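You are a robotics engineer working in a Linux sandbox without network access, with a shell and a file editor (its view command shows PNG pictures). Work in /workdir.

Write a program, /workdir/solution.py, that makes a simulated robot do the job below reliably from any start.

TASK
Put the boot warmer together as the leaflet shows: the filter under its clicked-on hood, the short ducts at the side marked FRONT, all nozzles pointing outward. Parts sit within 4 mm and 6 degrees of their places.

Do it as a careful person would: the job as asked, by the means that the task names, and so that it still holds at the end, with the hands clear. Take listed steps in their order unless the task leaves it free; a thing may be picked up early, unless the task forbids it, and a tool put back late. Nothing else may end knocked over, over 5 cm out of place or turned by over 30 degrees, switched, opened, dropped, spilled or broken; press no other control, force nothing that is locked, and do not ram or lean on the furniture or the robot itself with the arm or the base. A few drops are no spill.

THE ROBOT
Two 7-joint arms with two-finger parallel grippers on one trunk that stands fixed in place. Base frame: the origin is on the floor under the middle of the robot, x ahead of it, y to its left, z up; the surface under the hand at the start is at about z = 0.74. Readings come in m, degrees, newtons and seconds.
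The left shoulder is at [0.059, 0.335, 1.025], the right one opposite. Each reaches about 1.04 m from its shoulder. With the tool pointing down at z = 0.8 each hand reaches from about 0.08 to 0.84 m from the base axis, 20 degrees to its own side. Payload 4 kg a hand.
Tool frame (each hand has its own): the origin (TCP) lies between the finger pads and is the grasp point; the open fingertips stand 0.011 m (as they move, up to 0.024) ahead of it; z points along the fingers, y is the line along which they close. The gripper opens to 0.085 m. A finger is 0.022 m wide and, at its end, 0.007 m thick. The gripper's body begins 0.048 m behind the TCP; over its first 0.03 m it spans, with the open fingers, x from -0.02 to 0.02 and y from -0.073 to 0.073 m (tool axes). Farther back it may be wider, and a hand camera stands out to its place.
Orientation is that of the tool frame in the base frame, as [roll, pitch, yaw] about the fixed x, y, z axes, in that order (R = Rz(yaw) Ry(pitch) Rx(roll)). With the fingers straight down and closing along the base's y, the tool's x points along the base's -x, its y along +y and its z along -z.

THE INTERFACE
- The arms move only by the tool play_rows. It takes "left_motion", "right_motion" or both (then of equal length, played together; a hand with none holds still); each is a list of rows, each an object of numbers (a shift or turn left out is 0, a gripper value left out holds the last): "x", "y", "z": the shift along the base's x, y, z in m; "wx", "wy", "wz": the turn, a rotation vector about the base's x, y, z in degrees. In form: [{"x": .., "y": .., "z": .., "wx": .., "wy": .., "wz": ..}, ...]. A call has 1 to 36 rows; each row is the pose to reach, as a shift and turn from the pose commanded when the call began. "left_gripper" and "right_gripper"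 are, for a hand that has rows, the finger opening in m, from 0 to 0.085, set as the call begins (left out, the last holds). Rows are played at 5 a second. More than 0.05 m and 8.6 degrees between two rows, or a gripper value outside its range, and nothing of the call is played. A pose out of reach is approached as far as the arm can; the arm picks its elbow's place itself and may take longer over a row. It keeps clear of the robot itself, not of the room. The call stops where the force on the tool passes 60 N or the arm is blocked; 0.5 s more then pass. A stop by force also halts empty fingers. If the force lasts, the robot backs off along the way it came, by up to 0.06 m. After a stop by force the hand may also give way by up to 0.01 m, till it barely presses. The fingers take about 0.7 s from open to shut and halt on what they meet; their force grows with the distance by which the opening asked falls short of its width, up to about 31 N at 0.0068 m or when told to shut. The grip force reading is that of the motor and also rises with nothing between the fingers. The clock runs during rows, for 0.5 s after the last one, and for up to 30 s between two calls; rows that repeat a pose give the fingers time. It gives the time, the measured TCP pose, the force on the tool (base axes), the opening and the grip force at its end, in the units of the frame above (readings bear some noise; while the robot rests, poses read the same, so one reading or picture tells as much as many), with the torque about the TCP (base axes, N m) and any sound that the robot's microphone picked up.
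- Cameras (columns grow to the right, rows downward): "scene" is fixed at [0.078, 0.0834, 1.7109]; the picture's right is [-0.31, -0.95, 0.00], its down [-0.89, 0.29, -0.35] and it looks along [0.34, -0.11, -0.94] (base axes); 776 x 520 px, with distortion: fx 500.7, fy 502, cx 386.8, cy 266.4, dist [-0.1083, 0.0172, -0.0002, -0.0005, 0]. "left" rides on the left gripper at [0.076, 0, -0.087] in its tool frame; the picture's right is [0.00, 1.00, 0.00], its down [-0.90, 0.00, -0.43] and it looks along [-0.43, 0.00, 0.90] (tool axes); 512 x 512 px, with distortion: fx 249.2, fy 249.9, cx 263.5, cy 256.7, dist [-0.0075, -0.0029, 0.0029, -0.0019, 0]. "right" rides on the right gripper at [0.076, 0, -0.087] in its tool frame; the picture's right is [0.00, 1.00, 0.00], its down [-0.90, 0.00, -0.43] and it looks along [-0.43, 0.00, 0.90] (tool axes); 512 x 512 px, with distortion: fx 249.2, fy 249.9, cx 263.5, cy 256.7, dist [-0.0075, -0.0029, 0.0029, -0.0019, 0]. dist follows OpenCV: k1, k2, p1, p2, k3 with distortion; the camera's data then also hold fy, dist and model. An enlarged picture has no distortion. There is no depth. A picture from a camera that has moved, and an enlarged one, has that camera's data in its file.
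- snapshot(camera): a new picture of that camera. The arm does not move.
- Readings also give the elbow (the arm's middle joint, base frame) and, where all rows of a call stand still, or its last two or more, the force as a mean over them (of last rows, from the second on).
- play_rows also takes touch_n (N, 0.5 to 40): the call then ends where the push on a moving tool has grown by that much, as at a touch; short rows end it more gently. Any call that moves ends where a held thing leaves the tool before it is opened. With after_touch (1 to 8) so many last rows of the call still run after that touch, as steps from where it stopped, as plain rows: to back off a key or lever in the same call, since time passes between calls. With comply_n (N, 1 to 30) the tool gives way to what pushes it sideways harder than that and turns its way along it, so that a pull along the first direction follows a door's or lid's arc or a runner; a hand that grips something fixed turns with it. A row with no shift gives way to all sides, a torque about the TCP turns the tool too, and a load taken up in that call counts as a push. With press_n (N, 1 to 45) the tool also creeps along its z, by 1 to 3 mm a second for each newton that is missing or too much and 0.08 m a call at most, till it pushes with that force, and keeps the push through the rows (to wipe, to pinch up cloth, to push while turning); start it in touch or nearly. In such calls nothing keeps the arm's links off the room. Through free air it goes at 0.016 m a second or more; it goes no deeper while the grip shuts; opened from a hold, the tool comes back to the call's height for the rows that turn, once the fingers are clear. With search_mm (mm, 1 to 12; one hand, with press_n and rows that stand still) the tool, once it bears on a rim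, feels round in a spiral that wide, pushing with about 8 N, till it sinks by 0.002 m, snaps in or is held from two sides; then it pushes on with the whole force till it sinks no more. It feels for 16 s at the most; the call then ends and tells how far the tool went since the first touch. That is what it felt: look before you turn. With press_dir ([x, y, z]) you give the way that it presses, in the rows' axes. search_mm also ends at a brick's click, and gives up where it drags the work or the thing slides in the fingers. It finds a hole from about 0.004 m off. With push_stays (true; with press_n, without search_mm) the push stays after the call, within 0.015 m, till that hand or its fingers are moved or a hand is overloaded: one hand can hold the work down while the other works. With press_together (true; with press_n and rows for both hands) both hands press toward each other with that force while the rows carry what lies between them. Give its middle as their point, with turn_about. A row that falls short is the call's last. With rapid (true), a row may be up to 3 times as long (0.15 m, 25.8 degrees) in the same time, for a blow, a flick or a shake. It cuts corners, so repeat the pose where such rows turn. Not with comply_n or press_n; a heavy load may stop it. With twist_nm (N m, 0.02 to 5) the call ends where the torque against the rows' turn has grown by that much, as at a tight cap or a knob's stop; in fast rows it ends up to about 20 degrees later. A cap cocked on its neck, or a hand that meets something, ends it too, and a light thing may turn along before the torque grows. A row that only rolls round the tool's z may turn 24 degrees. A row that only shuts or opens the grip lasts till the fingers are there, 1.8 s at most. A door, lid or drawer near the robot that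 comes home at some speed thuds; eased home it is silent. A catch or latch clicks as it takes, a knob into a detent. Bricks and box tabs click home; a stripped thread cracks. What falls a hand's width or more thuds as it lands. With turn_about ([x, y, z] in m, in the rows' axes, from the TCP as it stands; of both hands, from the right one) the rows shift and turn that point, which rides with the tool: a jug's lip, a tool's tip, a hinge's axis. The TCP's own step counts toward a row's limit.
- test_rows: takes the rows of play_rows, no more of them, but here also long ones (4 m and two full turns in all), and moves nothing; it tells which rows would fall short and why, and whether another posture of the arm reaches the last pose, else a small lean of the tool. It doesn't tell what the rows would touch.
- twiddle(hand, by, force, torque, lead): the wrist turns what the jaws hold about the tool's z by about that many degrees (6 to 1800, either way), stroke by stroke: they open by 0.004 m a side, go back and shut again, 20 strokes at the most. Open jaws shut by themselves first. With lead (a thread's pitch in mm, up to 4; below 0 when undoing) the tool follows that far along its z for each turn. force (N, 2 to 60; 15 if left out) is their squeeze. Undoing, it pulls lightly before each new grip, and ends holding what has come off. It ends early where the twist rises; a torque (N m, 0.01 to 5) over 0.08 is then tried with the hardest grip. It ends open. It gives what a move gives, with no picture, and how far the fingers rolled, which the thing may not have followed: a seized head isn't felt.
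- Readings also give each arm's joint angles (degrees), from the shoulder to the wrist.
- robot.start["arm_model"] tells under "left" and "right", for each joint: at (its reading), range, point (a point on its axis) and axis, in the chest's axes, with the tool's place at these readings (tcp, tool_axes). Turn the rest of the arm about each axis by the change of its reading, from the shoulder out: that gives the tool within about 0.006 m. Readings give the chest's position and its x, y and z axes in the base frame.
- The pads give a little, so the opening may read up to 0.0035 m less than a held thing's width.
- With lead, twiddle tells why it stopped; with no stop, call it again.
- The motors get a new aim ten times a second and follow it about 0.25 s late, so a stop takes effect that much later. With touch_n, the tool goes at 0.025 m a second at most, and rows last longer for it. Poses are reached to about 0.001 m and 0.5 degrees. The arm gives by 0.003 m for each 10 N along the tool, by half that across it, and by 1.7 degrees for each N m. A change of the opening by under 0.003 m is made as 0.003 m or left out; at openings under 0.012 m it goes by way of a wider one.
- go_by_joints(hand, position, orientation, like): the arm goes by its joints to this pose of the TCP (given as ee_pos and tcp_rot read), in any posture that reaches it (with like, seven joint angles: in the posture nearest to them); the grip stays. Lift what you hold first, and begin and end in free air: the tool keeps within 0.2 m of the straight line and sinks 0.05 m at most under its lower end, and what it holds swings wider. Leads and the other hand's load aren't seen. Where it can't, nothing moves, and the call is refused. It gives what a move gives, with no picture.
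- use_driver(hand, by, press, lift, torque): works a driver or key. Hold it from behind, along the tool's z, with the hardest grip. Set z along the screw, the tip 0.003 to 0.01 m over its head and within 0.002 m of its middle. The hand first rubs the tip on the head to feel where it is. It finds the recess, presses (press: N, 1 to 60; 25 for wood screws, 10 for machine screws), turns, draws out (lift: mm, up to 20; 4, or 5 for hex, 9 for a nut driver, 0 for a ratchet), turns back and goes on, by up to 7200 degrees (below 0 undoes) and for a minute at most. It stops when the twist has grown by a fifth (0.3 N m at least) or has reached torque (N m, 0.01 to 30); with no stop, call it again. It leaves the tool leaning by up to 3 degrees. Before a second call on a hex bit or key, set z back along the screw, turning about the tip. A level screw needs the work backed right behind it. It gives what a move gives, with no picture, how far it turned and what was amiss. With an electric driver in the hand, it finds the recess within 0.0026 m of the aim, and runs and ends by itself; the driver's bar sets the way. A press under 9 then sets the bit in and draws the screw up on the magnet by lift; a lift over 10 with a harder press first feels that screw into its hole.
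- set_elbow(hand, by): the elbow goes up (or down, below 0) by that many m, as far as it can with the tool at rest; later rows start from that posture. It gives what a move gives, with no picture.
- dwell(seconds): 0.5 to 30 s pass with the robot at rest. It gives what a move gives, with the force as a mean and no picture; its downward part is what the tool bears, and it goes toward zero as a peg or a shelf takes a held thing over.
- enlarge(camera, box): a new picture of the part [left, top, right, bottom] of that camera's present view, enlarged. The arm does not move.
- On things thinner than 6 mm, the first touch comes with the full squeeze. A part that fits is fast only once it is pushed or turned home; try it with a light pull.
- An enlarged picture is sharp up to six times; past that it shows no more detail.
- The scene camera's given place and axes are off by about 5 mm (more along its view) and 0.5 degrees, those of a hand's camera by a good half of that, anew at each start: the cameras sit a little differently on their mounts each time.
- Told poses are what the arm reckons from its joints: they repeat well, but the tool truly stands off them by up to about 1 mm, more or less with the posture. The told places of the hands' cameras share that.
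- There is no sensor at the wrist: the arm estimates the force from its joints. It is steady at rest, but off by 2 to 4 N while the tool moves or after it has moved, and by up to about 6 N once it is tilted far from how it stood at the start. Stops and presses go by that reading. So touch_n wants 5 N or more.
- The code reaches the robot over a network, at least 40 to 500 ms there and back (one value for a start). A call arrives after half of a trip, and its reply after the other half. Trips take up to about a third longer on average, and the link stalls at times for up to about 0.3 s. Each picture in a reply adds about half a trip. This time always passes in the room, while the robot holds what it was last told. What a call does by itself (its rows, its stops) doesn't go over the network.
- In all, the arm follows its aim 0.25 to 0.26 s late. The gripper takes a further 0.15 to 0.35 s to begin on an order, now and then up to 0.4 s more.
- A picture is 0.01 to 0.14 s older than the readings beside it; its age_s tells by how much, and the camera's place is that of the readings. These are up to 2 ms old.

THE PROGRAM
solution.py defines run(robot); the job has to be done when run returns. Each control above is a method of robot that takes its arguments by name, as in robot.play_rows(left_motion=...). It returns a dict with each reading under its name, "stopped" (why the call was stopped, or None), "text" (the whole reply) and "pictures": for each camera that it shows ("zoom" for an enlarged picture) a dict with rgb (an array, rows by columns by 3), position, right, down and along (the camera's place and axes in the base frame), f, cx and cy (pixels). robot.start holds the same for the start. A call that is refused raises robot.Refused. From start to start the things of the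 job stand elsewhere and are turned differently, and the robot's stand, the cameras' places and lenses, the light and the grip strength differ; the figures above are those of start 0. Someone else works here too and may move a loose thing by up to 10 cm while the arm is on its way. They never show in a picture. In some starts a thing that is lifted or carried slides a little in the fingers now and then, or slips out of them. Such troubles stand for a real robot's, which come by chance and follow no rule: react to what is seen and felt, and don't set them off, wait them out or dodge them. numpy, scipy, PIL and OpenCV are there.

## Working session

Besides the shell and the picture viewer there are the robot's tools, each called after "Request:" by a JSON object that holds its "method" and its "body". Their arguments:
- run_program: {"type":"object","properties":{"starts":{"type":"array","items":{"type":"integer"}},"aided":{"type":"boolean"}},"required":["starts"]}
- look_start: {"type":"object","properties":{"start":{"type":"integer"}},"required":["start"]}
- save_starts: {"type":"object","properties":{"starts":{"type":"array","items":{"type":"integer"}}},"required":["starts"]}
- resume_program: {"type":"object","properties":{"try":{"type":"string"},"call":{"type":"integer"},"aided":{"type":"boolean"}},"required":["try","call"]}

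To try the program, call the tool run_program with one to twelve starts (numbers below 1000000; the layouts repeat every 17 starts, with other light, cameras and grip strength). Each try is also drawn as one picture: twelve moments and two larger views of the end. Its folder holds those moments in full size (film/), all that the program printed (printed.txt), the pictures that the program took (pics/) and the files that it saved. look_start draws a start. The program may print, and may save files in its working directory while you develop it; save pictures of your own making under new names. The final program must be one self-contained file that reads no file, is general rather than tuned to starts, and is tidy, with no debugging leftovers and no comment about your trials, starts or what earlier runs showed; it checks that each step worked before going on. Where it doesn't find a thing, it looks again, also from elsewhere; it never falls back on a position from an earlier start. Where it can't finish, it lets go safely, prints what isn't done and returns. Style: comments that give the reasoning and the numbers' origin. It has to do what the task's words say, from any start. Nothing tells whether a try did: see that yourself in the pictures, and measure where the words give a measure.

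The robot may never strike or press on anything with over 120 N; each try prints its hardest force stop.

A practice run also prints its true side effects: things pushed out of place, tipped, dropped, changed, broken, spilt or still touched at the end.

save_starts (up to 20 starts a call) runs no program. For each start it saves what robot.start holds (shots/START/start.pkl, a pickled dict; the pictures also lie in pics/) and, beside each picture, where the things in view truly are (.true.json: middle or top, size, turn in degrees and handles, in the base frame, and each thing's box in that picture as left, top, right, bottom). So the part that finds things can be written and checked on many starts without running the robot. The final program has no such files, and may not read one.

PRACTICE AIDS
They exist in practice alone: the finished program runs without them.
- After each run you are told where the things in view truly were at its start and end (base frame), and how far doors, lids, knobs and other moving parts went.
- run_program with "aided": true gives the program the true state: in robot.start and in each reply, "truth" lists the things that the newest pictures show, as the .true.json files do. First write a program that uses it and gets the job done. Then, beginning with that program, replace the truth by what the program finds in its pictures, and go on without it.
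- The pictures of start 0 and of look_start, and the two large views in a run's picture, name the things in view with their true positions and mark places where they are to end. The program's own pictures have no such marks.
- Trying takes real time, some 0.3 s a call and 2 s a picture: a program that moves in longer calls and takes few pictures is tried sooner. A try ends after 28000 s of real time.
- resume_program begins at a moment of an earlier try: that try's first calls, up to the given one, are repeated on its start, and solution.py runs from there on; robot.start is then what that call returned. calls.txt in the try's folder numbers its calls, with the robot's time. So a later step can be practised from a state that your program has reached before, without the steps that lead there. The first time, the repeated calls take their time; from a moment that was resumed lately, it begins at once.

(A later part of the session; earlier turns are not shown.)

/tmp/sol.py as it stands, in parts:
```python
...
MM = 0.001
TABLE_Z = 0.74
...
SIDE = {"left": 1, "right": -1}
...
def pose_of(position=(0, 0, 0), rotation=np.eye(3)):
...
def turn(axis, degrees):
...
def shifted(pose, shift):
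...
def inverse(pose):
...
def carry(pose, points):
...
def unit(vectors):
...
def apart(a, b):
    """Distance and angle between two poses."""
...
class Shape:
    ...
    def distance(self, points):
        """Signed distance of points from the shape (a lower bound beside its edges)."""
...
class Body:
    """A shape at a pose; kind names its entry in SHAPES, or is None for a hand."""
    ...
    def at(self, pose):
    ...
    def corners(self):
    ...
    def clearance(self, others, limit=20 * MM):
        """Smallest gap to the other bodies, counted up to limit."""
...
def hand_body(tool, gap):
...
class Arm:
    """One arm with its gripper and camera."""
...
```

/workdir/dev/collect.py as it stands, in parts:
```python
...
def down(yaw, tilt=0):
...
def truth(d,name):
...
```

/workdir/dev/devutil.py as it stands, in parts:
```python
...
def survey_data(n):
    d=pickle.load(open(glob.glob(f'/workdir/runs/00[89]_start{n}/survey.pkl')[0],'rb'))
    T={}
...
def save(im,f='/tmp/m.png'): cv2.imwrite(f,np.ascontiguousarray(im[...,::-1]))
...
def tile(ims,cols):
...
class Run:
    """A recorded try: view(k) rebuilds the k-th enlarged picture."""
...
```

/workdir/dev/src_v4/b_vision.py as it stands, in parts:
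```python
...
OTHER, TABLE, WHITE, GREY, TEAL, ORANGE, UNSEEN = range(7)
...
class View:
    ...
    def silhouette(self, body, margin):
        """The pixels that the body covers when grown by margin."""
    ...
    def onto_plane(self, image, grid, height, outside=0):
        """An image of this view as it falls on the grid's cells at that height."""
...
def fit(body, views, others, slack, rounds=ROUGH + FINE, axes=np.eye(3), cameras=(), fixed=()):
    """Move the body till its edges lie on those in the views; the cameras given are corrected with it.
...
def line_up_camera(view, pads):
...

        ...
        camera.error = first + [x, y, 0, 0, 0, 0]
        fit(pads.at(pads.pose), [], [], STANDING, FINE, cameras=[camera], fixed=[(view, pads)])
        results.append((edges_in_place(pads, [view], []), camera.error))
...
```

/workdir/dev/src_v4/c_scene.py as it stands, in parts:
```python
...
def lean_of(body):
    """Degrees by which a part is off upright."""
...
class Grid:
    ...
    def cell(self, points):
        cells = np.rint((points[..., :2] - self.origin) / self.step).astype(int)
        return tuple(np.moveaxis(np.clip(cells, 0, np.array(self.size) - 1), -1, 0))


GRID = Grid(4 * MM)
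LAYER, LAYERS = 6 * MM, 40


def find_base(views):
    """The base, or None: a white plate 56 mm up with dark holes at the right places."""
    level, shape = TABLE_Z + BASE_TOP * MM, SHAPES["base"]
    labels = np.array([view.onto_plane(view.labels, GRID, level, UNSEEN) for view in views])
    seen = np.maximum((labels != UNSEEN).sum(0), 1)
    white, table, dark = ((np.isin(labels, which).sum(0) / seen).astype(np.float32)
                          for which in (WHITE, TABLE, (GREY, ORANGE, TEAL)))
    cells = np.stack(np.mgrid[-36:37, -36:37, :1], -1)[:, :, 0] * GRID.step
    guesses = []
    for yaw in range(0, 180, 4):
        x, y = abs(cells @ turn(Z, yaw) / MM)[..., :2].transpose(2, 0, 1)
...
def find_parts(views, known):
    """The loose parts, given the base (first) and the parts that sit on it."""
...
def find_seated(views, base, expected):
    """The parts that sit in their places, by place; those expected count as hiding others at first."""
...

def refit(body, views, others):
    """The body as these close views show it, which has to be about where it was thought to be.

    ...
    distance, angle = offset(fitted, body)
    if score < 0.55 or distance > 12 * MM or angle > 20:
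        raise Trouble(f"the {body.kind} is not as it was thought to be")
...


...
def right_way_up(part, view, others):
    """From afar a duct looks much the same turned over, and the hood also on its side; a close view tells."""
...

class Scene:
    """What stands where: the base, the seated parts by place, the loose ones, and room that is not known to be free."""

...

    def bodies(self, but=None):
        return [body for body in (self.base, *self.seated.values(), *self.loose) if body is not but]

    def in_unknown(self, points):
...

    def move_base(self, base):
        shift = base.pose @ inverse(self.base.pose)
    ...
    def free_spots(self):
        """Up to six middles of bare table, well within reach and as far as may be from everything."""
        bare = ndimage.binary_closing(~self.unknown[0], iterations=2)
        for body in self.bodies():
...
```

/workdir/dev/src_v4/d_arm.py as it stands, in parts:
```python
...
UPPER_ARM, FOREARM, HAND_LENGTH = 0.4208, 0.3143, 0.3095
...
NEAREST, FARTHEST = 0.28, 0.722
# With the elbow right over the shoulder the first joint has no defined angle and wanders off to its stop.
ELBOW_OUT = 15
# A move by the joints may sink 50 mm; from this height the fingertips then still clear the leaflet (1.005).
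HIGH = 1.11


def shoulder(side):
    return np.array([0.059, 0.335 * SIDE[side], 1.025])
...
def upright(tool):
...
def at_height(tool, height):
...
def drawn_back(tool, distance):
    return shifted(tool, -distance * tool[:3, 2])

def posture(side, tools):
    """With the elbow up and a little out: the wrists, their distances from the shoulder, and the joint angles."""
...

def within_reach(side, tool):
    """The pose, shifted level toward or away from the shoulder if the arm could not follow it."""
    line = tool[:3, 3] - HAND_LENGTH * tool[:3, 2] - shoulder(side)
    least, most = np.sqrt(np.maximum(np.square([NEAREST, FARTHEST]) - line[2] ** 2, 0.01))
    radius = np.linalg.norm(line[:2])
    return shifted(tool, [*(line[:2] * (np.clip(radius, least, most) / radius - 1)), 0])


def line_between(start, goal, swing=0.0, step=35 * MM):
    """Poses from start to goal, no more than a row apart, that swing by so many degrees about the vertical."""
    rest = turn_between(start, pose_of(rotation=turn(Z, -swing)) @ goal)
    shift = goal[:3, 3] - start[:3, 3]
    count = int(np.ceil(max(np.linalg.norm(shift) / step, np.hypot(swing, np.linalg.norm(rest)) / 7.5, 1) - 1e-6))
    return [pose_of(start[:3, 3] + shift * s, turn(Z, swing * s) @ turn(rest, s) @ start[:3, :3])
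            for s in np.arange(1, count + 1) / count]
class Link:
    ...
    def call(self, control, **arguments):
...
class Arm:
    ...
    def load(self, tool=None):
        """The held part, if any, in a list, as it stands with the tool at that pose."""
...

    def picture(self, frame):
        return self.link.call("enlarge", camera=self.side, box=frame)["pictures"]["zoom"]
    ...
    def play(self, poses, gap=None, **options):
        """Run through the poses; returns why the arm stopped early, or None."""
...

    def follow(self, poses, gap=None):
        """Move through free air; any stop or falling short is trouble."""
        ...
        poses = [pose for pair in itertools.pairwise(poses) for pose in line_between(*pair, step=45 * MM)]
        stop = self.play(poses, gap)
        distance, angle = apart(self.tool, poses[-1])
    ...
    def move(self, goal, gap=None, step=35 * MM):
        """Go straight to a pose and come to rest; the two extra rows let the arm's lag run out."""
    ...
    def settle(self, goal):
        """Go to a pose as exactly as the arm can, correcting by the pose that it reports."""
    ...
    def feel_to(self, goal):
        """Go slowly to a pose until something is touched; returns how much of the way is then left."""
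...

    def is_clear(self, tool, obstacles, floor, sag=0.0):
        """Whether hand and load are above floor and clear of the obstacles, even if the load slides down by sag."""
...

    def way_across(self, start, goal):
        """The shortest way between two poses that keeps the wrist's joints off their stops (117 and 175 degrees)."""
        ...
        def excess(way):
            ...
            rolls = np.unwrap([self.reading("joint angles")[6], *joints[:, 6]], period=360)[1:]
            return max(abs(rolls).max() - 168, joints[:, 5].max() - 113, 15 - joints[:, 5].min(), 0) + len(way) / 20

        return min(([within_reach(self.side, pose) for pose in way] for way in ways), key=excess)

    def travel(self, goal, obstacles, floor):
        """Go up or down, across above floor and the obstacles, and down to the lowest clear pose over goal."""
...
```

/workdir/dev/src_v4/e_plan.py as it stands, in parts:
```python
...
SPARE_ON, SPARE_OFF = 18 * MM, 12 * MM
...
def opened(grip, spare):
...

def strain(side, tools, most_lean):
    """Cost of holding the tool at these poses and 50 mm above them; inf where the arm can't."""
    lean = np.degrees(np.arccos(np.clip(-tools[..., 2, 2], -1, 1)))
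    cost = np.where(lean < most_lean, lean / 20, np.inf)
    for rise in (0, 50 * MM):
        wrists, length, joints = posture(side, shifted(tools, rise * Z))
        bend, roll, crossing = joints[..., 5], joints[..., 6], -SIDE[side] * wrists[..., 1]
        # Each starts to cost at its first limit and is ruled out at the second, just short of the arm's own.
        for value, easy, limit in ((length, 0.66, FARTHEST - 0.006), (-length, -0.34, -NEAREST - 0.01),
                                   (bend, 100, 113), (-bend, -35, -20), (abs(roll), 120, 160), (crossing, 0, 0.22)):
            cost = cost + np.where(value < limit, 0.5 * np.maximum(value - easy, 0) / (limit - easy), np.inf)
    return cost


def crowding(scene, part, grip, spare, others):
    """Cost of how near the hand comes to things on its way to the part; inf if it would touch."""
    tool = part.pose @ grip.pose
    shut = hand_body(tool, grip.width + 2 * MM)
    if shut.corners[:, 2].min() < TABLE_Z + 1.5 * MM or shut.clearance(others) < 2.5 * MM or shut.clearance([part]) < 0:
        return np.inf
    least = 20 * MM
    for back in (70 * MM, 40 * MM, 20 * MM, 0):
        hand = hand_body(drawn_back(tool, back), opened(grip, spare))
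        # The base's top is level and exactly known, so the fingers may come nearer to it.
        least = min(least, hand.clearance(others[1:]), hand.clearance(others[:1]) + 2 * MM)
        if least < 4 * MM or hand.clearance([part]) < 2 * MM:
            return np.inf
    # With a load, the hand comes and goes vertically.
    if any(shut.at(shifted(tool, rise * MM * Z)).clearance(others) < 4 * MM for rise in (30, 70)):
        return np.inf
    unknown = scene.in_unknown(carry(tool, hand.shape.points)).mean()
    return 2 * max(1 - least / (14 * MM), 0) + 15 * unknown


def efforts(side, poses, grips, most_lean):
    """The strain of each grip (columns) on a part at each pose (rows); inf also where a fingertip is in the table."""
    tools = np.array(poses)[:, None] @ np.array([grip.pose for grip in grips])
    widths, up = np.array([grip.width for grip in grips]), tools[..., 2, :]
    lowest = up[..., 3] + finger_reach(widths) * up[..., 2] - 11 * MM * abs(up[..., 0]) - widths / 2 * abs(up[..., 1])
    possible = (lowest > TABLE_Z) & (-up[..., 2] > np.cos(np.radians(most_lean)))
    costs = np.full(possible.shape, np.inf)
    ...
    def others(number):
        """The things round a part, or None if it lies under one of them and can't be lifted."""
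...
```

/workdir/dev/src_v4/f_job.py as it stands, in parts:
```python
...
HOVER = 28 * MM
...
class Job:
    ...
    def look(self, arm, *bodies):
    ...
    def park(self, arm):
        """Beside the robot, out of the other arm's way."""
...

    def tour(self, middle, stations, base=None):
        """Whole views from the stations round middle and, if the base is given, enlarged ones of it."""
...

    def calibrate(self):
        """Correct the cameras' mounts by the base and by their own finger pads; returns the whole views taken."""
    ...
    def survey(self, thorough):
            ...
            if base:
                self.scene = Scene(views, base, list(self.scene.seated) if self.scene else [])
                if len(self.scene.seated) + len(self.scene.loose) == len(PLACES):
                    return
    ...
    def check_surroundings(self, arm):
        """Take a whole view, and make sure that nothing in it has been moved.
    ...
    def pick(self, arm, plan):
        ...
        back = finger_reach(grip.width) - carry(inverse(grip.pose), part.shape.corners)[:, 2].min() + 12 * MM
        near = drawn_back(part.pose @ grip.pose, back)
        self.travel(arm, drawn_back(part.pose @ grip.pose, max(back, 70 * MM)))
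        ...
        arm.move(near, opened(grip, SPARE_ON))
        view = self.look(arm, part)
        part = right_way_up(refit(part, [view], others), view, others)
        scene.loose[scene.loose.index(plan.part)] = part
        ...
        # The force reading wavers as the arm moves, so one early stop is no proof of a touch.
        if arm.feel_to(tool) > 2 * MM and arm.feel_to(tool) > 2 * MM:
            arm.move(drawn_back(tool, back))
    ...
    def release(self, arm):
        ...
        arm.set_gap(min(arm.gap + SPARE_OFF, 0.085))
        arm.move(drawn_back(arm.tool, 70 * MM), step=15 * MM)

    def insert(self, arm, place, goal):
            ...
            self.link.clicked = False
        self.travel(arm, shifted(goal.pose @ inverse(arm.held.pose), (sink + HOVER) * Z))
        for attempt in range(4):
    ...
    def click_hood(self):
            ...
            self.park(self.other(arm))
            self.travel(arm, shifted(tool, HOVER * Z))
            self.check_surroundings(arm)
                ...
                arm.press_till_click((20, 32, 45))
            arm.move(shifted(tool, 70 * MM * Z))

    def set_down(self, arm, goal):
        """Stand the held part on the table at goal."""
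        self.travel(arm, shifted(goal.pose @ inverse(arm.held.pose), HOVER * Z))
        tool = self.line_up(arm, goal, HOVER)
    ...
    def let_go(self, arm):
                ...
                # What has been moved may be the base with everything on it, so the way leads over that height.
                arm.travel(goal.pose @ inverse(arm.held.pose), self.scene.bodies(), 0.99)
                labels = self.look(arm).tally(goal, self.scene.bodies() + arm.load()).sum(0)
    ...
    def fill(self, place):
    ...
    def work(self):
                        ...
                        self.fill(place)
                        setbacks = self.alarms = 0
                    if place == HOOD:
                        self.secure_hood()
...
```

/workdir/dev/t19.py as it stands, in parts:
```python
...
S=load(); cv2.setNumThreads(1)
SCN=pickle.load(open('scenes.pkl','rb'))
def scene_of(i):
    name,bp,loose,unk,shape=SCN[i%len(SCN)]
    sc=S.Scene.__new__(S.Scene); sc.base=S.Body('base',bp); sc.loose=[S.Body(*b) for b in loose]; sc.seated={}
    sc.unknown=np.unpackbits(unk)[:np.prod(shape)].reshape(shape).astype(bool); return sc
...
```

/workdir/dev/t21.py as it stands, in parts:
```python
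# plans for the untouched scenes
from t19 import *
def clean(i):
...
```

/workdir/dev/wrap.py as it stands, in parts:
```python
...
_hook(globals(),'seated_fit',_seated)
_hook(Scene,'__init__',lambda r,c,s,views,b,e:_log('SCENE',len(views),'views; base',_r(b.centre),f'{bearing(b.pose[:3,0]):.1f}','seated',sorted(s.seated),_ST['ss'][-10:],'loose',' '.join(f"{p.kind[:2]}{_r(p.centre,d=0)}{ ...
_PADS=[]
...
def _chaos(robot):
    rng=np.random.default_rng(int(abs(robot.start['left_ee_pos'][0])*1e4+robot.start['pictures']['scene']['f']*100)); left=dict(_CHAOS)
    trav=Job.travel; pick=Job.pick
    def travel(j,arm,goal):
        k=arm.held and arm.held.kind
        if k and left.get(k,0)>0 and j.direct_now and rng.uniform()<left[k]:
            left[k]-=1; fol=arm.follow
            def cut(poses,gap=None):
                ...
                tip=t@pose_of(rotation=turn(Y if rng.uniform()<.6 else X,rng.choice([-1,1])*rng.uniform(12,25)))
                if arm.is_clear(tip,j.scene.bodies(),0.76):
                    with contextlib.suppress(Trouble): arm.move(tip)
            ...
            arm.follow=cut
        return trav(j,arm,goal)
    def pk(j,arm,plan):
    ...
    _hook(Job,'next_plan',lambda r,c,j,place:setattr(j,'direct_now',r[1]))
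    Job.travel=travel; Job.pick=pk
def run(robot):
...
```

```bash
cd /workdir/dev && cat > ed.py <<'E'
def sub(f,a,b,n=1):
    p='/workdir/dev/'+f; s=open(p).read(); assert s.count(a)==n,(f,s.count(a),a[:60]); open(p,'w').write(s.replace(a,b))
def between(f,a,b,new):
    p='/workdir/dev/'+f; s=open(p).read(); assert s.count(a)==1,(f,s.count(a),a[:60]); i=s.index(a); j=s.index(b,i) if b else len(s); open(p,'w').write(s[:i]+new+s[j:])
E
python3 - <<'E'
from ed import *
C='src/c_scene.py'; D='src/d_arm.py'; P='src/e_plan.py'; J='src/f_job.py'
sub(C,'''        return tuple(np.moveaxis(np.clip(cells, 0, np.array(self.size) - 1), -1, 0))
''','''        return tuple(np.moveaxis(np.clip(cells, 0, np.array(self.size) - 1), -1, 0))

    def covered(self, points):
        """The cells within the points' convex outline, seen from above."""
        outline = cv2.convexHull(np.column_stack(self.cell(points)[::-1]).astype(np.int32))
        return cv2.fillConvexPoly(np.zeros(self.size, np.uint8), outline, 1) > 0

    def spread(self, heights, radius):
        """For each cell, the greatest height within radius."""
        size = 2 * round(radius / self.step) + 1
        return cv2.dilate(heights, cv2.getStructuringElement(cv2.MORPH_ELLIPSE, (size, size)))

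    def headroom(self, bodies, heights):
        """How far the bodies stand over a map of heights."""
        points = np.vstack([carry(body.pose, body.shape.points) for body in bodies])
        return (points[:, 2] - heights[self.cell(points)]).min()
''')
sub(C,'def refit(body, views, others):','def refit(body, views, others, needed=0.55):')
sub(C,'if score < 0.55 or distance > 12','if score < needed or distance > 12')
between(C,'class Scene:','    def bodies(','''def foreign_heights(suspect):
    """How high other things on the table (the leaflets, the next kit) may stand, given the cells they may fill."""
    table = GRID.covered(GRID.points[ndimage.binary_opening(~suspect[0], iterations=2)])
    ground = ndimage.binary_opening(suspect[0], iterations=1) & ndimage.binary_erosion(table, iterations=3)
    filled = np.cumprod(suspect, axis=0).sum(0) * LAYER
    # Room with a thing behind it in every view is never seen to be free. The kit's post is 165 mm high,
    # and the leaflet, which leans back, reaches its 265 mm only far from its foot.
    at_most = 170 * MM + 0.5 * ndimage.distance_transform_edt(suspect[0]) * GRID.step
    heights = np.minimum(np.where(filled < LAYERS * LAYER - MM, filled, np.inf), np.minimum(at_most, 265 * MM))
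    return GRID.spread(np.where(ground, TABLE_Z + heights, 0), 12 * MM)


class Scene:
    """What stands where: the base, the seated parts by place, the loose ones, and whatever else may be there."""

    def __init__(self, views, far_views, base, before):
        self.base = base
        self.seated = find_seated(views, base, list(before.seated) if before else [])
        self.loose = find_parts(views, [base, *self.seated.values()])
        self.tried = before.tried if before else []  # tool poses of the picks since a part was last seated
        # What any view sees through each cell, as bits.
        table, known, other = np.uint8([1, 2, 4])
        through = np.zeros((LAYERS, *GRID.size), np.uint8)
        for view in views + far_views:
            bare = cv2.morphologyEx((view.labels == TABLE).astype(np.uint8), cv2.MORPH_OPEN, np.ones((3, 3))) > 0
            bodies = np.any([view.silhouette(body, 3 * MM) for body in self.bodies()], axis=0)
            sights = np.select([view.labels == UNSEEN, bare, bodies], [np.uint8(0), table, known], other)
            for layer in range(LAYERS):
                through[layer] |= view.onto_plane(sights, GRID, TABLE_Z + (layer + 0.5) * LAYER)
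        self.unknown = through & (table | known) == 0
        # The border stands for all that lies beyond it, such as the robot's trunk.
        self.unknown[:, [0, -1]] = self.unknown[:, :, [0, -1]] = True
        self.foreign = foreign_heights((through & table == 0) & (through != known))

''')
sub(C,'''    def move_base(self, base):''','''    def skyline(self):
        """For each cell, the height of the table or of whatever stands within 16 mm of it."""
        tops = [GRID.covered(body.corners) * body.corners[:, 2].max() for body in self.bodies()]
        return GRID.spread(np.max([*tops, self.foreign], axis=0).clip(TABLE_Z), 16 * MM)

    def move_base(self, base):''')
between(C,'        bare = ndimage.binary_closing(~self.unknown[0]','        room =','''        bare = ndimage.binary_closing(~self.unknown[0], iterations=2) & (self.foreign == 0)
        for body in self.bodies():
            bare &= ~GRID.covered(body.corners)
''')

sub(D,'''# With the elbow right over''','''# The wrist's bend stops at 117 degrees, and posture() can be a few under the truth.
MOST_BEND = 113
# With the elbow right over''')
sub(D,'''HIGH = 1.11
''','''HIGH = 1.11
# The hand comes to a part and leaves it along its fingers, over this distance.
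STAND_OFF = 70 * MM
''')
sub(D,'return shifted(tool, -distance * tool[:3, 2])','return tool @ pose_of(-distance * Z)')
between(D,'def within_reach(','def line_between(','''def within_reach(side, tool):
    """The pose, if the arm can follow it; else shifted level to or from the shoulder, its fingers turned outward."""
    for _ in range(20):
        line = tool[:3, 3] - HAND_LENGTH * tool[:3, 2] - shoulder(side)
        least, most = np.sqrt(np.maximum(np.square([NEAREST, FARTHEST]) - line[2] ** 2, 0.01))
        radius = np.linalg.norm(line[:2])
        tool = shifted(tool, [*(line[:2] * (np.clip(radius, least, most) / radius - 1)), 0])
        if posture(side, tool)[2][5] < MOST_BEND:
            break
        tool = pose_of(tool[:3, 3], turn(unit(np.cross(line, Z)), 3) @ tool[:3, :3])
    return tool


''')
sub(D,'def follow(self, poses, gap=None):','def follow(self, poses, gap=None, **options):')
sub(D,'stop = self.play(poses, gap)','stop = self.play(poses, gap, **options)')
between(D,'    def is_clear(','    def way_across(','')
sub(D,"joints[:, 5].max() - 113,","joints[:, 5].max() - MOST_BEND,")
sub(D,"return min(([within_reach(self.side, pose) for pose in way] for way in ways), key=excess)","return min(ways, key=excess)")
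between(D,'    def travel(',None,'''    def travel(self, goal, skyline):
        """Go to the lowest clear pose over goal, keeping low, so that a load that slips has not far to fall."""
        way = [self.tool] + self.way_across(self.tool, goal)
        heights = np.array([self.tool[2, 3]] + [0] * (len(way) - 2) + [goal[2, 3]])
        # Where the arm can follow a pose depends on its height, and the height needed on where it is.
        for _ in range(3):
            poses = [within_reach(self.side, at_height(pose, max(height, min(heights[[0, -1]]))))
                     for pose, height in zip(way, heights)]
            heights = np.maximum(heights, [pose[2, 3] + LEEWAY - GRID.headroom(self.moving(pose), skyline) for pose in poses])
            # One rise and one descent are enough.
            heights = np.minimum(np.maximum.accumulate(heights), np.maximum.accumulate(heights[::-1])[::-1])
        # Each step is made at the greater height of its two ends.
        across = [at_height(pose, height) for pose, height in zip(way, ndimage.maximum_filter1d(heights, 3))]
        end = at_height(goal, heights[-1])
        self.follow(line_between(way[0], across[0]) + across + line_between(across[-1], end) + [end] * 2)

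    def rise(self):
        """Go straight up from among the things, and stand the hand upright."""
        # A wrist at its stop may end the first stage early; the second frees it.
        with contextlib.suppress(Trouble):
            self.follow(line_between(self.tool, at_height(self.tool, max(self.tool[2, 3], 1.02))))
        self.follow(line_between(self.tool, at_height(upright(self.tool), HIGH)))

    def swing_over(self, goal):
        """Take the empty hand high over a pose by its joints, which also sets the elbow where posture() has it."""
        if self.tool[2, 3] < HIGH - 30 * MM:
            self.rise()
        goal = within_reach(self.side, goal if goal[2, 3] > HIGH - 30 * MM else at_height(upright(goal), HIGH))
        try:
            self.link.call("go_by_joints", hand=self.side, position=goal[:3, 3].tolist(),
                           orientation=Rotation.from_matrix(goal[:3, :3]).as_euler("xyz", degrees=True).tolist(),
                           like=posture(self.side, goal)[2].tolist())
        except Trouble:
            self.follow(self.way_across(self.tool, goal))
        self.move(goal)
''')
sub(D,'''    def picture(self, frame):''','''    def moving(self, tool):
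        return [hand_body(tool, self.gap)] + self.load(tool)

    def picture(self, frame):''')
sub(D,'''STAND_OFF = 70 * MM
''','''STAND_OFF = 70 * MM
# Room under a travelling hand and its load: half for cut corners, half for a load that slides down.
LEEWAY = 26 * MM
''')

between(P,'def strain(','def efforts(','''def strain(side, tools, most_lean):
    """Cost of holding the tool at these poses, and 50 mm above and behind them; inf where the arm can't."""
    lean = np.degrees(np.arccos(np.clip(-tools[..., 2, 2], -1, 1)))
    cost = np.where(lean < most_lean, lean / 20, np.inf)
    for poses in (tools, shifted(tools, 50 * MM * Z), drawn_back(tools, 50 * MM)):
        wrists, length, joints = posture(side, poses)
        bend, roll, crossing = joints[..., 5], joints[..., 6], -SIDE[side] * wrists[..., 1]
        # Each starts to cost at its first limit and is ruled out at the second, just short of the arm's own.
        for value, easy, limit in ((length, 0.66, FARTHEST - 0.006), (-length, -0.34, -NEAREST - 0.01),
                                   (bend, 100, MOST_BEND - 2), (-bend, -35, -20), (abs(roll), 120, 160),
                                   (crossing, 0, 0.22)):
            cost = cost + np.where(value < limit, np.maximum(value - easy, 0) / (limit - easy) / 3, np.inf)
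    return cost


def crowding(scene, part, grip, spare, others):
    """Cost of how near the hand comes to things on its way to the part; inf if it would touch."""
    tool = part.pose @ grip.pose
    # A hold that came to nothing is tried once more, and only if there is no fair other one.
    repeats = sum(distance < 25 * MM and angle < 25 for distance, angle in (apart(tool, pose) for pose in scene.tried))
    shut = hand_body(tool, grip.width + 2 * MM)
    if repeats > 1 or shut.corners[:, 2].min() < TABLE_Z + 1.5 * MM:
        return np.inf
    way = [drawn_back(tool, back) for back in (0, 20 * MM, 40 * MM, STAND_OFF)]
    hands = [hand_body(pose, opened(grip, spare)) for pose in way + [shifted(way[-1], 50 * MM * Z)]]
    if GRID.headroom(hands, scene.foreign) < 0 or shut.clearance(others) < 2.5 * MM or shut.clearance([part]) < 0:
        return np.inf
    least = 20 * MM
    for hand in hands:
        # The base's top is level and exactly known, so the fingers may come nearer to it.
        least = min(least, hand.clearance(others[1:]), hand.clearance(others[:1]) + 2 * MM)
        if least < 4 * MM or hand.clearance([part]) < 2 * MM:
            return np.inf
    # With a load, the hand comes and goes vertically.
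    if any(shut.at(shifted(tool, rise * MM * Z)).clearance(others) < 4 * MM for rise in (30, 70)):
        return np.inf
    unknown = scene.in_unknown(carry(tool, hands[0].shape.points)).mean()
    return 2 * max(1 - least / (14 * MM), 0) + 5 * unknown + 3 * repeats


''')

between(J,'    def travel(','    def tour(','''    def come_to(self, arm, goal, gap):
        """Bring the empty hand to a pose among the things, from above and along its fingers."""
        stand_off = drawn_back(goal, STAND_OFF / 2)
        arm.swing_over(stand_off)
        # At this height the hand passes over any part, wherever it may now stand.
        arm.travel(stand_off, self.scene.skyline().clip(TABLE_Z + 135 * MM))
        self.check_surroundings(arm)
        arm.follow(line_between(arm.tool, stand_off) + line_between(stand_off, goal) + [goal], gap, touch_n=15)

''')
sub(J,'''                self.scene = Scene(views, base, list(self.scene.seated) if self.scene else [])
''','''                self.scene = Scene(views, self.far_views(), base, self.scene)
''')
sub(J,'''    def calibrate(self):''','''    def far_views(self):
        """From the parking places: too coarse for the parts, but they show what stands beside them."""
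        for arm in self.arms.values():
            self.park(arm)
        return [self.look(arm) for arm in self.arms.values()]

    def calibrate(self):''')
between(J,'        near = drawn_back(part.pose @ grip.pose, back)','        view = self.look(arm, part)','''        scene.tried.append(part.pose @ grip.pose)
        self.come_to(arm, part.pose @ grip.pose, back, opened(grip, SPARE_ON))
''')
between(J,'    def come_to(','    def tour(','''    def come_to(self, arm, tool, back, gap):
        """Bring the empty hand down, and along its fingers till it is back short of a pose among the things."""
        stand_off, goal = drawn_back(tool, max(back, STAND_OFF)), drawn_back(tool, back)
        arm.swing_over(stand_off)
        # A long duct is 121 mm high and may have been moved anywhere.
        arm.travel(stand_off, self.scene.skyline().clip(TABLE_Z + 121 * MM))
        self.check_surroundings(arm)
        arm.follow(line_between(arm.tool, stand_off) + line_between(stand_off, goal) + [goal] * 2, gap, touch_n=15)

''')
sub(J,'part = right_way_up(refit(part, [view], others), view, others)','''# From so near, a true fit scores 0.75 and more, and a false one up to 0.6.
        part = right_way_up(refit(part, [view], others, needed=0.65), view, others)''')
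sub(J,'arm.move(drawn_back(arm.tool, 70 * MM), step=15 * MM)','arm.move(drawn_back(arm.tool, STAND_OFF), step=15 * MM)')
sub(J,"self.travel(arm, shifted(goal.pose @ inverse(arm.held.pose), (sink + HOVER) * Z))","arm.travel(shifted(goal.pose @ inverse(arm.held.pose), (sink + HOVER) * Z), scene.skyline())")
sub(J,"self.travel(arm, shifted(goal.pose @ inverse(arm.held.pose), HOVER * Z))","arm.travel(shifted(goal.pose @ inverse(arm.held.pose), HOVER * Z), self.scene.skyline())")
between(J,"            self.travel(arm, shifted(tool, HOVER * Z))","            if arm.feel_to(","""            self.come_to(arm, tool, HOVER, 0)
            arm.settle(shifted(tool, HOVER * Z))
""")
sub(J,"arm.move(shifted(tool, 70 * MM * Z))","arm.move(drawn_back(tool, STAND_OFF))")
sub(J,"self.scene.bodies(), 0.99)","self.scene.skyline().clip(0.97))")
sub(J,"""                        setbacks = self.alarms = 0
""","""                        self.scene.tried.clear()
                        setbacks = self.alarms = 0
""")
sub('src/b_vision.py','fit(pads.at(pads.pose), [], []','fit(pads, [], []')
E
grep -n "self.travel\|is_clear" src/*.py
```

```text
(no output)
```

```bash
cd /workdir/dev && python3 - <<'E'
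from ed import *
C='src/c_scene.py'; J='src/f_job.py'
sub(C,'''def foreign_heights(''','''# Of all that stands on the table, only the leaflets (265 mm) are higher than the next kit's post.
TALLEST, LEAFLET = 165 * MM, 265 * MM


def foreign_heights(''')
between(C,"    # Room with a thing behind it","    return GRID.spread(np.where(ground","""    # Room with a thing behind it in every view is never seen to be free, so the height is capped.
    # A leaflet leans back, and rises over the cap only far from its foot.
    cap = np.minimum(TALLEST + 0.5 * ndimage.distance_transform_edt(suspect[0]) * GRID.step, LEAFLET)
    heights = np.where(suspect.all(0), cap, np.minimum(np.cumprod(suspect, axis=0).sum(0) * LAYER, cap))
""")
sub(C,"    filled = np.cumprod(suspect, axis=0).sum(0) * LAYER\n","")
sub(J,'''        # A long duct is 121 mm high and may have been moved anywhere.
        arm.travel(stand_off, self.scene.skyline().clip(TABLE_Z + 121 * MM))''','''        # Anything may have been moved, so the hand goes down among the things only after a look, and by feel.
        arm.travel(stand_off, self.scene.skyline().clip(TABLE_Z + TALLEST))''')
W='wrap.py'
sub(W,"lambda r,c,s,views,b,e:","lambda r,c,s,views,far,b,e:")
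sub(W,"trav=Job.travel; pick=Job.pick","trav=Arm.travel; pick=Job.pick")
sub(W,"""    def travel(j,arm,goal):
        k=arm.held and arm.held.kind
        if k and left""","""    def travel(arm,goal,sky):
        k=arm.held and arm.held.kind; j=_ST['job']
        if k and sky.min()<.9 and left""")
sub(W,"if arm.is_clear(tip,j.scene.bodies(),0.76):","if GRID.headroom(arm.moving(tip),sky)>.01:")
sub(W,"return trav(j,arm,goal)","return trav(arm,goal,sky)")
sub(W,"Job.travel=travel;","Arm.travel=travel;")
E
cat > mkscenes.py <<'E'
from devutil import *
from multiprocessing import Pool
S=load(); cv2.setNumThreads(1)
def one(name):
    R=Run(S,name); first=min(k for k,i in R.info.items() if i['bodies'])
    whole=[k for k in R.info if k<first and R.pics[k-1][1]['box']==[0,0,512,512]]
    views=[R.view(k) for k in (7,9,11,13,15,17)]; last=R.view(first)
    far=[R.view(k) for k in ((19,20) if first>20 else (3,4))]
    for v in views+far: v.camera.error=[i['error'] for k,i in R.info.items() if k>=first and i['side']==v.side][0]
    sc=S.Scene(views,far,last.bodies[0],None)
    return name,sc.base.pose,[(b.kind,b.pose) for b in sc.loose],np.packbits(sc.unknown),sc.unknown.shape,sc.foreign
names=[os.path.basename(d) for g in sys.argv[1:] for d in sorted(glob.glob('/workdir/runs/'+g))]
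with Pool(2) as p: out=p.map(one,names)
for o in out: print(o[0],len(o[2]),[(k[:2],round(S.lean_of(S.Body(k,p)))) for k,p in o[2] if S.lean_of(S.Body(k,p))>.9])
pickle.dump(out,open('scenes.pkl','wb'))
ims=[]
for name,bp,loose,_,_,F in out:
    im=cv2.applyColorMap(((F-.74).clip(0)*255/.27).astype(np.uint8),cv2.COLORMAP_TURBO)[...,::-1].copy(); im[F==0]=0
    for b in [S.Body('base',bp)]+[S.Body(*b) for b in loose]: im[S.GRID.cell(S.carry(b.pose,b.shape.points))]=(255,255,255)
    im=cv2.resize(im[::-1,::-1],None,fx=1.4,fy=1.4,interpolation=cv2.INTER_NEAREST); cv2.putText(im,name,(5,310),0,.6,(255,255,0),1); im[:,-1]=im[-1]=128; ims.append(im)
save(tile(ims[:12],3))
E
sed -i 's/name,bp,loose,unk,shape=SCN/name,bp,loose,unk,shape,F=SCN/; s/sc.seated={}$/sc.seated={}; sc.foreign=F; sc.tried=[]/' t19.py
export OMP_NUM_THREADS=1; time python3 mkscenes.py '01[12]_*'
```

```text
011_start17 10 []
011_start19 10 []
011_start22 10 []
011_start26 10 []
012_start18 10 []
012_start20 10 []
012_start21 10 []
012_start23 10 []
012_start24 10 []
012_start25 10 []
012_start28 10 []
012_start31 10 []
real	2m15.662s
user	4m3.182s
sys	0m1.257s
```

View /tmp/m.png

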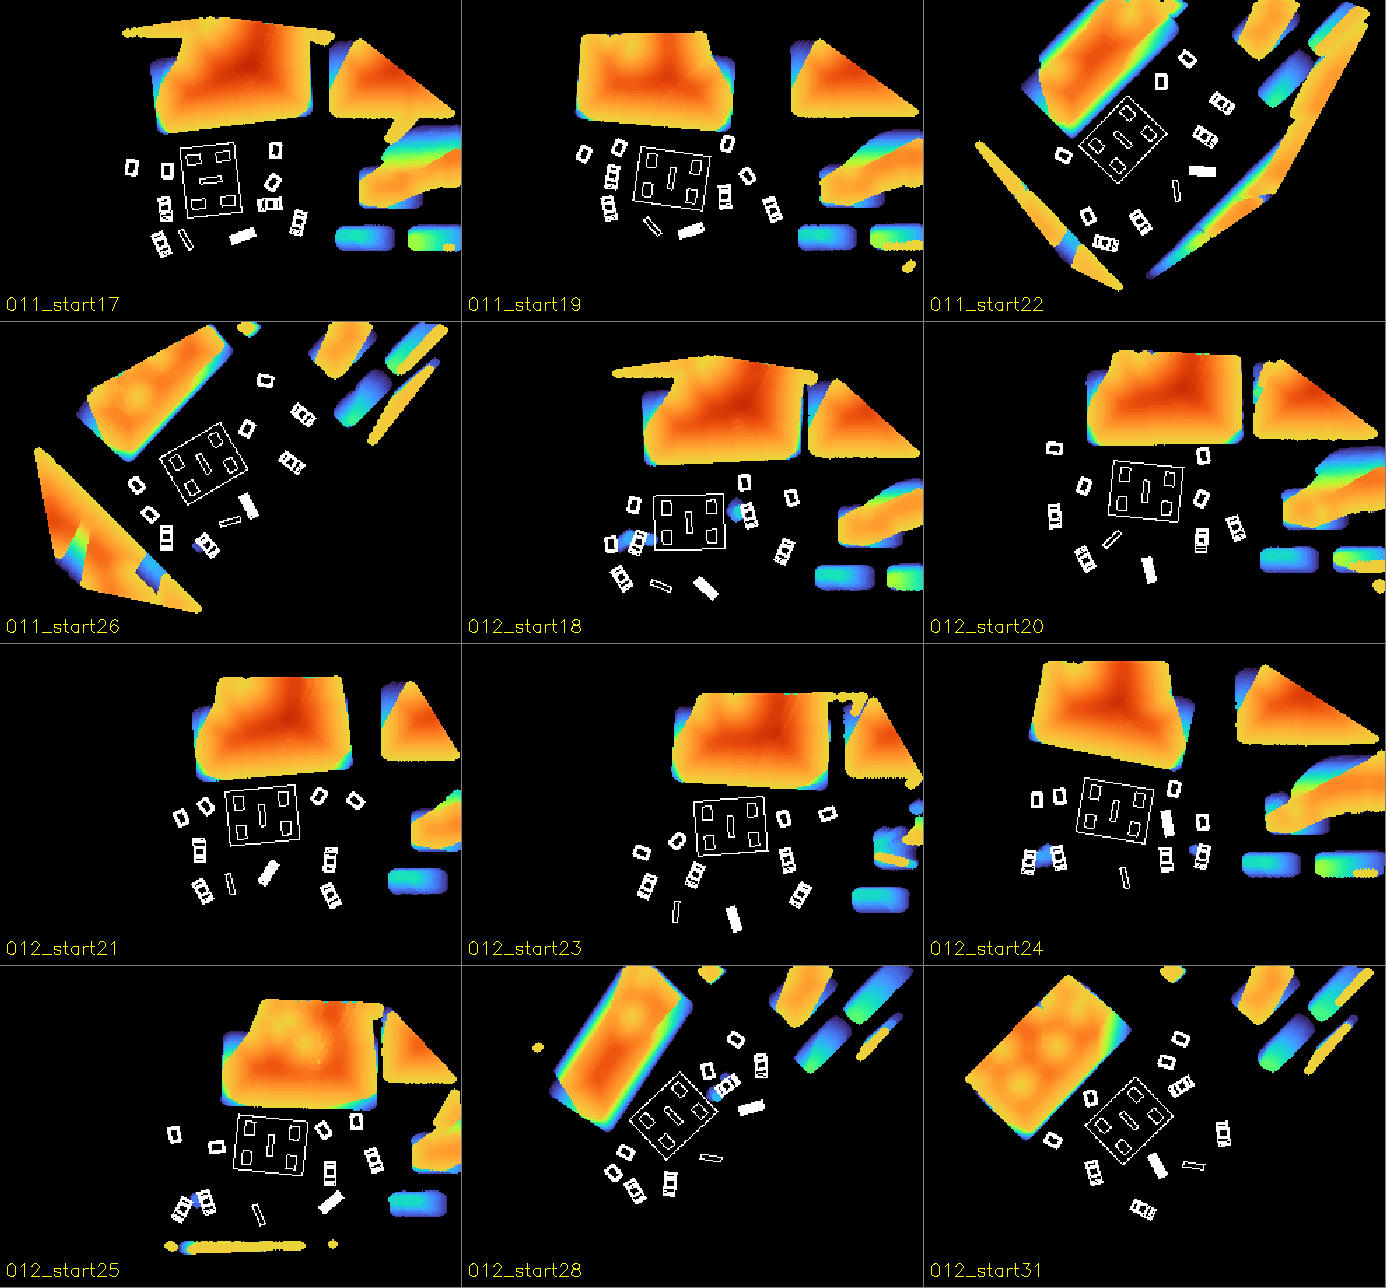

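```bash
cd /workdir/dev && python3 - <<'E'
from ed import *
C='src/c_scene.py'
between(C,"    table = GRID.covered(GRID.points[","    # Room with a thing","""    # The floor has greenish patches too, but the table is the largest, and it is convex.
    patches = ndimage.label(ndimage.binary_opening(~suspect[0], iterations=2))[0]
    table = patches == 1 + np.bincount(patches.ravel(), minlength=2)[1:].argmax()
    # What is under 24 mm wide is deep shade between the parts.
    ground = ndimage.binary_opening(suspect[0], np.ones((6, 6)))
    ground &= ndimage.binary_erosion(GRID.covered(GRID.points[table]), iterations=3)
""")
sub(C,"ndimage.distance_transform_edt(suspect[0])","ndimage.distance_transform_edt(~table)")
E
export OMP_NUM_THREADS=1; time python3 mkscenes.py '01[12]_*' >/dev/null; time python3 t21.py
```

```text
start17 fi:lw14t0/0c1.4 ho:lw25t0/0c1.5 lo:rw33t0/0c0.8 lo:lw33t0/0c0.8 sh:lw33t0/0c0.9 sh:lw33t10/10c0.7 no:rw33t0/0c0.8 no:lw33t0/0c0.8 no:lw33t0/0c1.4 no:lw33t0/0c1.2 t6
start19 fi:lw14t0/0c1.4 ho:lw71t0/0c2.3 lo:rw45t0/0c1.0 lo:lw33t0/0c0.8 sh:rw33t0/0c1.2 sh:lw33t0/0c0.9 no:rw33t0/0c0.8 no:lw33t0/0c0.8 no:lw33t0/0c1.2 no:rw33t0/0c1.8 t7
start22 fi:lw14t0/0c1.4 ho:lw71t0/0c2.4 lo:lw45t-10/-10c1.0 lo:lw33t30/30c0.8 sh:lw33t0/0c0.8 sh:rw33t-40/-40!c0.8 sh:lw33t0/0c0.8 no:lw33t30/30c0.7 no:lw33t0/0c0.8 no:rw33t-10/-10c1.0 no:rw33t-10/-10c1.0 t5
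start26 fi:lw14t0/0c1.4 ho:lw25t0/0c1.5 lo:lw33t10/10c0.8 lo:lw33t-20/-20c0.8 sh:lw33t0/0c0.8 sh:rw45t-40/-40c1.6 no:lw33t20/20c0.7 no:lw33t0/0c0.8 no:rw33t0/0c1.2 no:rw33t-10/-10c1.0 t3
start18 fi:lw14t0/0c1.4 ho:rw25t0/0c1.5 lo:lw33t0/0c0.8 lo:rw33t0/0c0.8 sh:rw33t0/0c0.9 sh:lw33t0/0c1.5 no:rw33t0/0c0.8 no:lw33t0/0c0.8 no:rw33t0/0c2.6 no:lw33t0/0c2.6 t4
start20 fi:lw14t0/0c1.4 ho:lw25t0/0c1.5 lo:rw33t0/0c0.8 lo:lw33t0/0c0.8 sh:lw33t0/0c0.8 sh:rw33t20/20c0.8 no:rw33t0/0c0.8 no:lw33t0/0c1.8 no:rw33t0/0c1.2 no:lw33t0/0c1.2 t3
start21 fi:rw14t0/0c1.4 ho:rw25t0/0c1.5 lo:lw33t0/0c0.8 lo:rw33t0/0c0.8 sh:lw33t0/0c0.8 sh:rw33t0/0c1.2 no:lw33t0/0c0.8 no:rw33t0/0c0.8 no:lw33t0/0c1.2 no:rw33t0/0c1.2 t4
start23 fi:rw14t0/0c1.4 ho:rw25t10/10c1.5 lo:rw33t0/0c0.8 lo:rw33t0/0c0.8 sh:rw33t0/0c0.9 sh:lw33t0/0c0.8 no:rw33t0/0c0.8 no:rw33t0/0c0.8 no:rw33t0/0c1.2 no:lw33t0/0c1.2 t5
start24 fi:lw14t0/0c1.4 ho:lw25t0/0c1.8 lo:lw33t0/0c0.8 lo:lw33t0/0c0.8 sh:lw33t0/0c0.8 sh:lw33t0/0c0.8 no:lw33t0/0c0.8 no:lw33t0/0c1.8 no:lw33t0/0c1.4 no:lw33t0/0c1.4 t3
start25 fi:rw14t0/0c1.4 ho:rw71t0/0c2.3 lo:rw33t0/0c0.8 lo:rw45t10/10c1.4 sh:lw33t0/0c0.8 sh:rw33t40/40c0.9 no:rw33t0/0c0.8 no:rw33t0/0c0.8 no:rw33t0/0c1.2 no:lw33t0/0c1.2 t5
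start28 fi:lw14t0/0c1.4 ho:rw71t0/0c2.3 lo:lw33t10/10c0.8 lo:rw33t-10/-10c1.0 sh:lw33t0/0c0.8 sh:rw45t-40/-40c1.6 no:lw33t20/20c0.7 no:lw33t0/0c0.8 no:rw33t0/0c1.2 no:rw33t-10/-10c1.0 t3
start31 fi:lw14t0/0c1.4 ho:lw25t0/0c1.5 lo:lw33t0/0c0.8 lo:rw45t20/20c1.1 sh:lw33t0/0c0.8 sh:rw45t30/30!c1.1 sh:lw33t0/0c0.8 no:lw33t0/0c0.8 no:rw33t0/0c0.8 no:lw33t0/0c1.2 no:rw33t0/0!c0.8 no:lw33t0/0c1.8 t9
real	2m14.821s
user	4m0.987s
sys	0m1.189s

real	0m33.198s
user	0m57.480s
sys	0m0.132s
```

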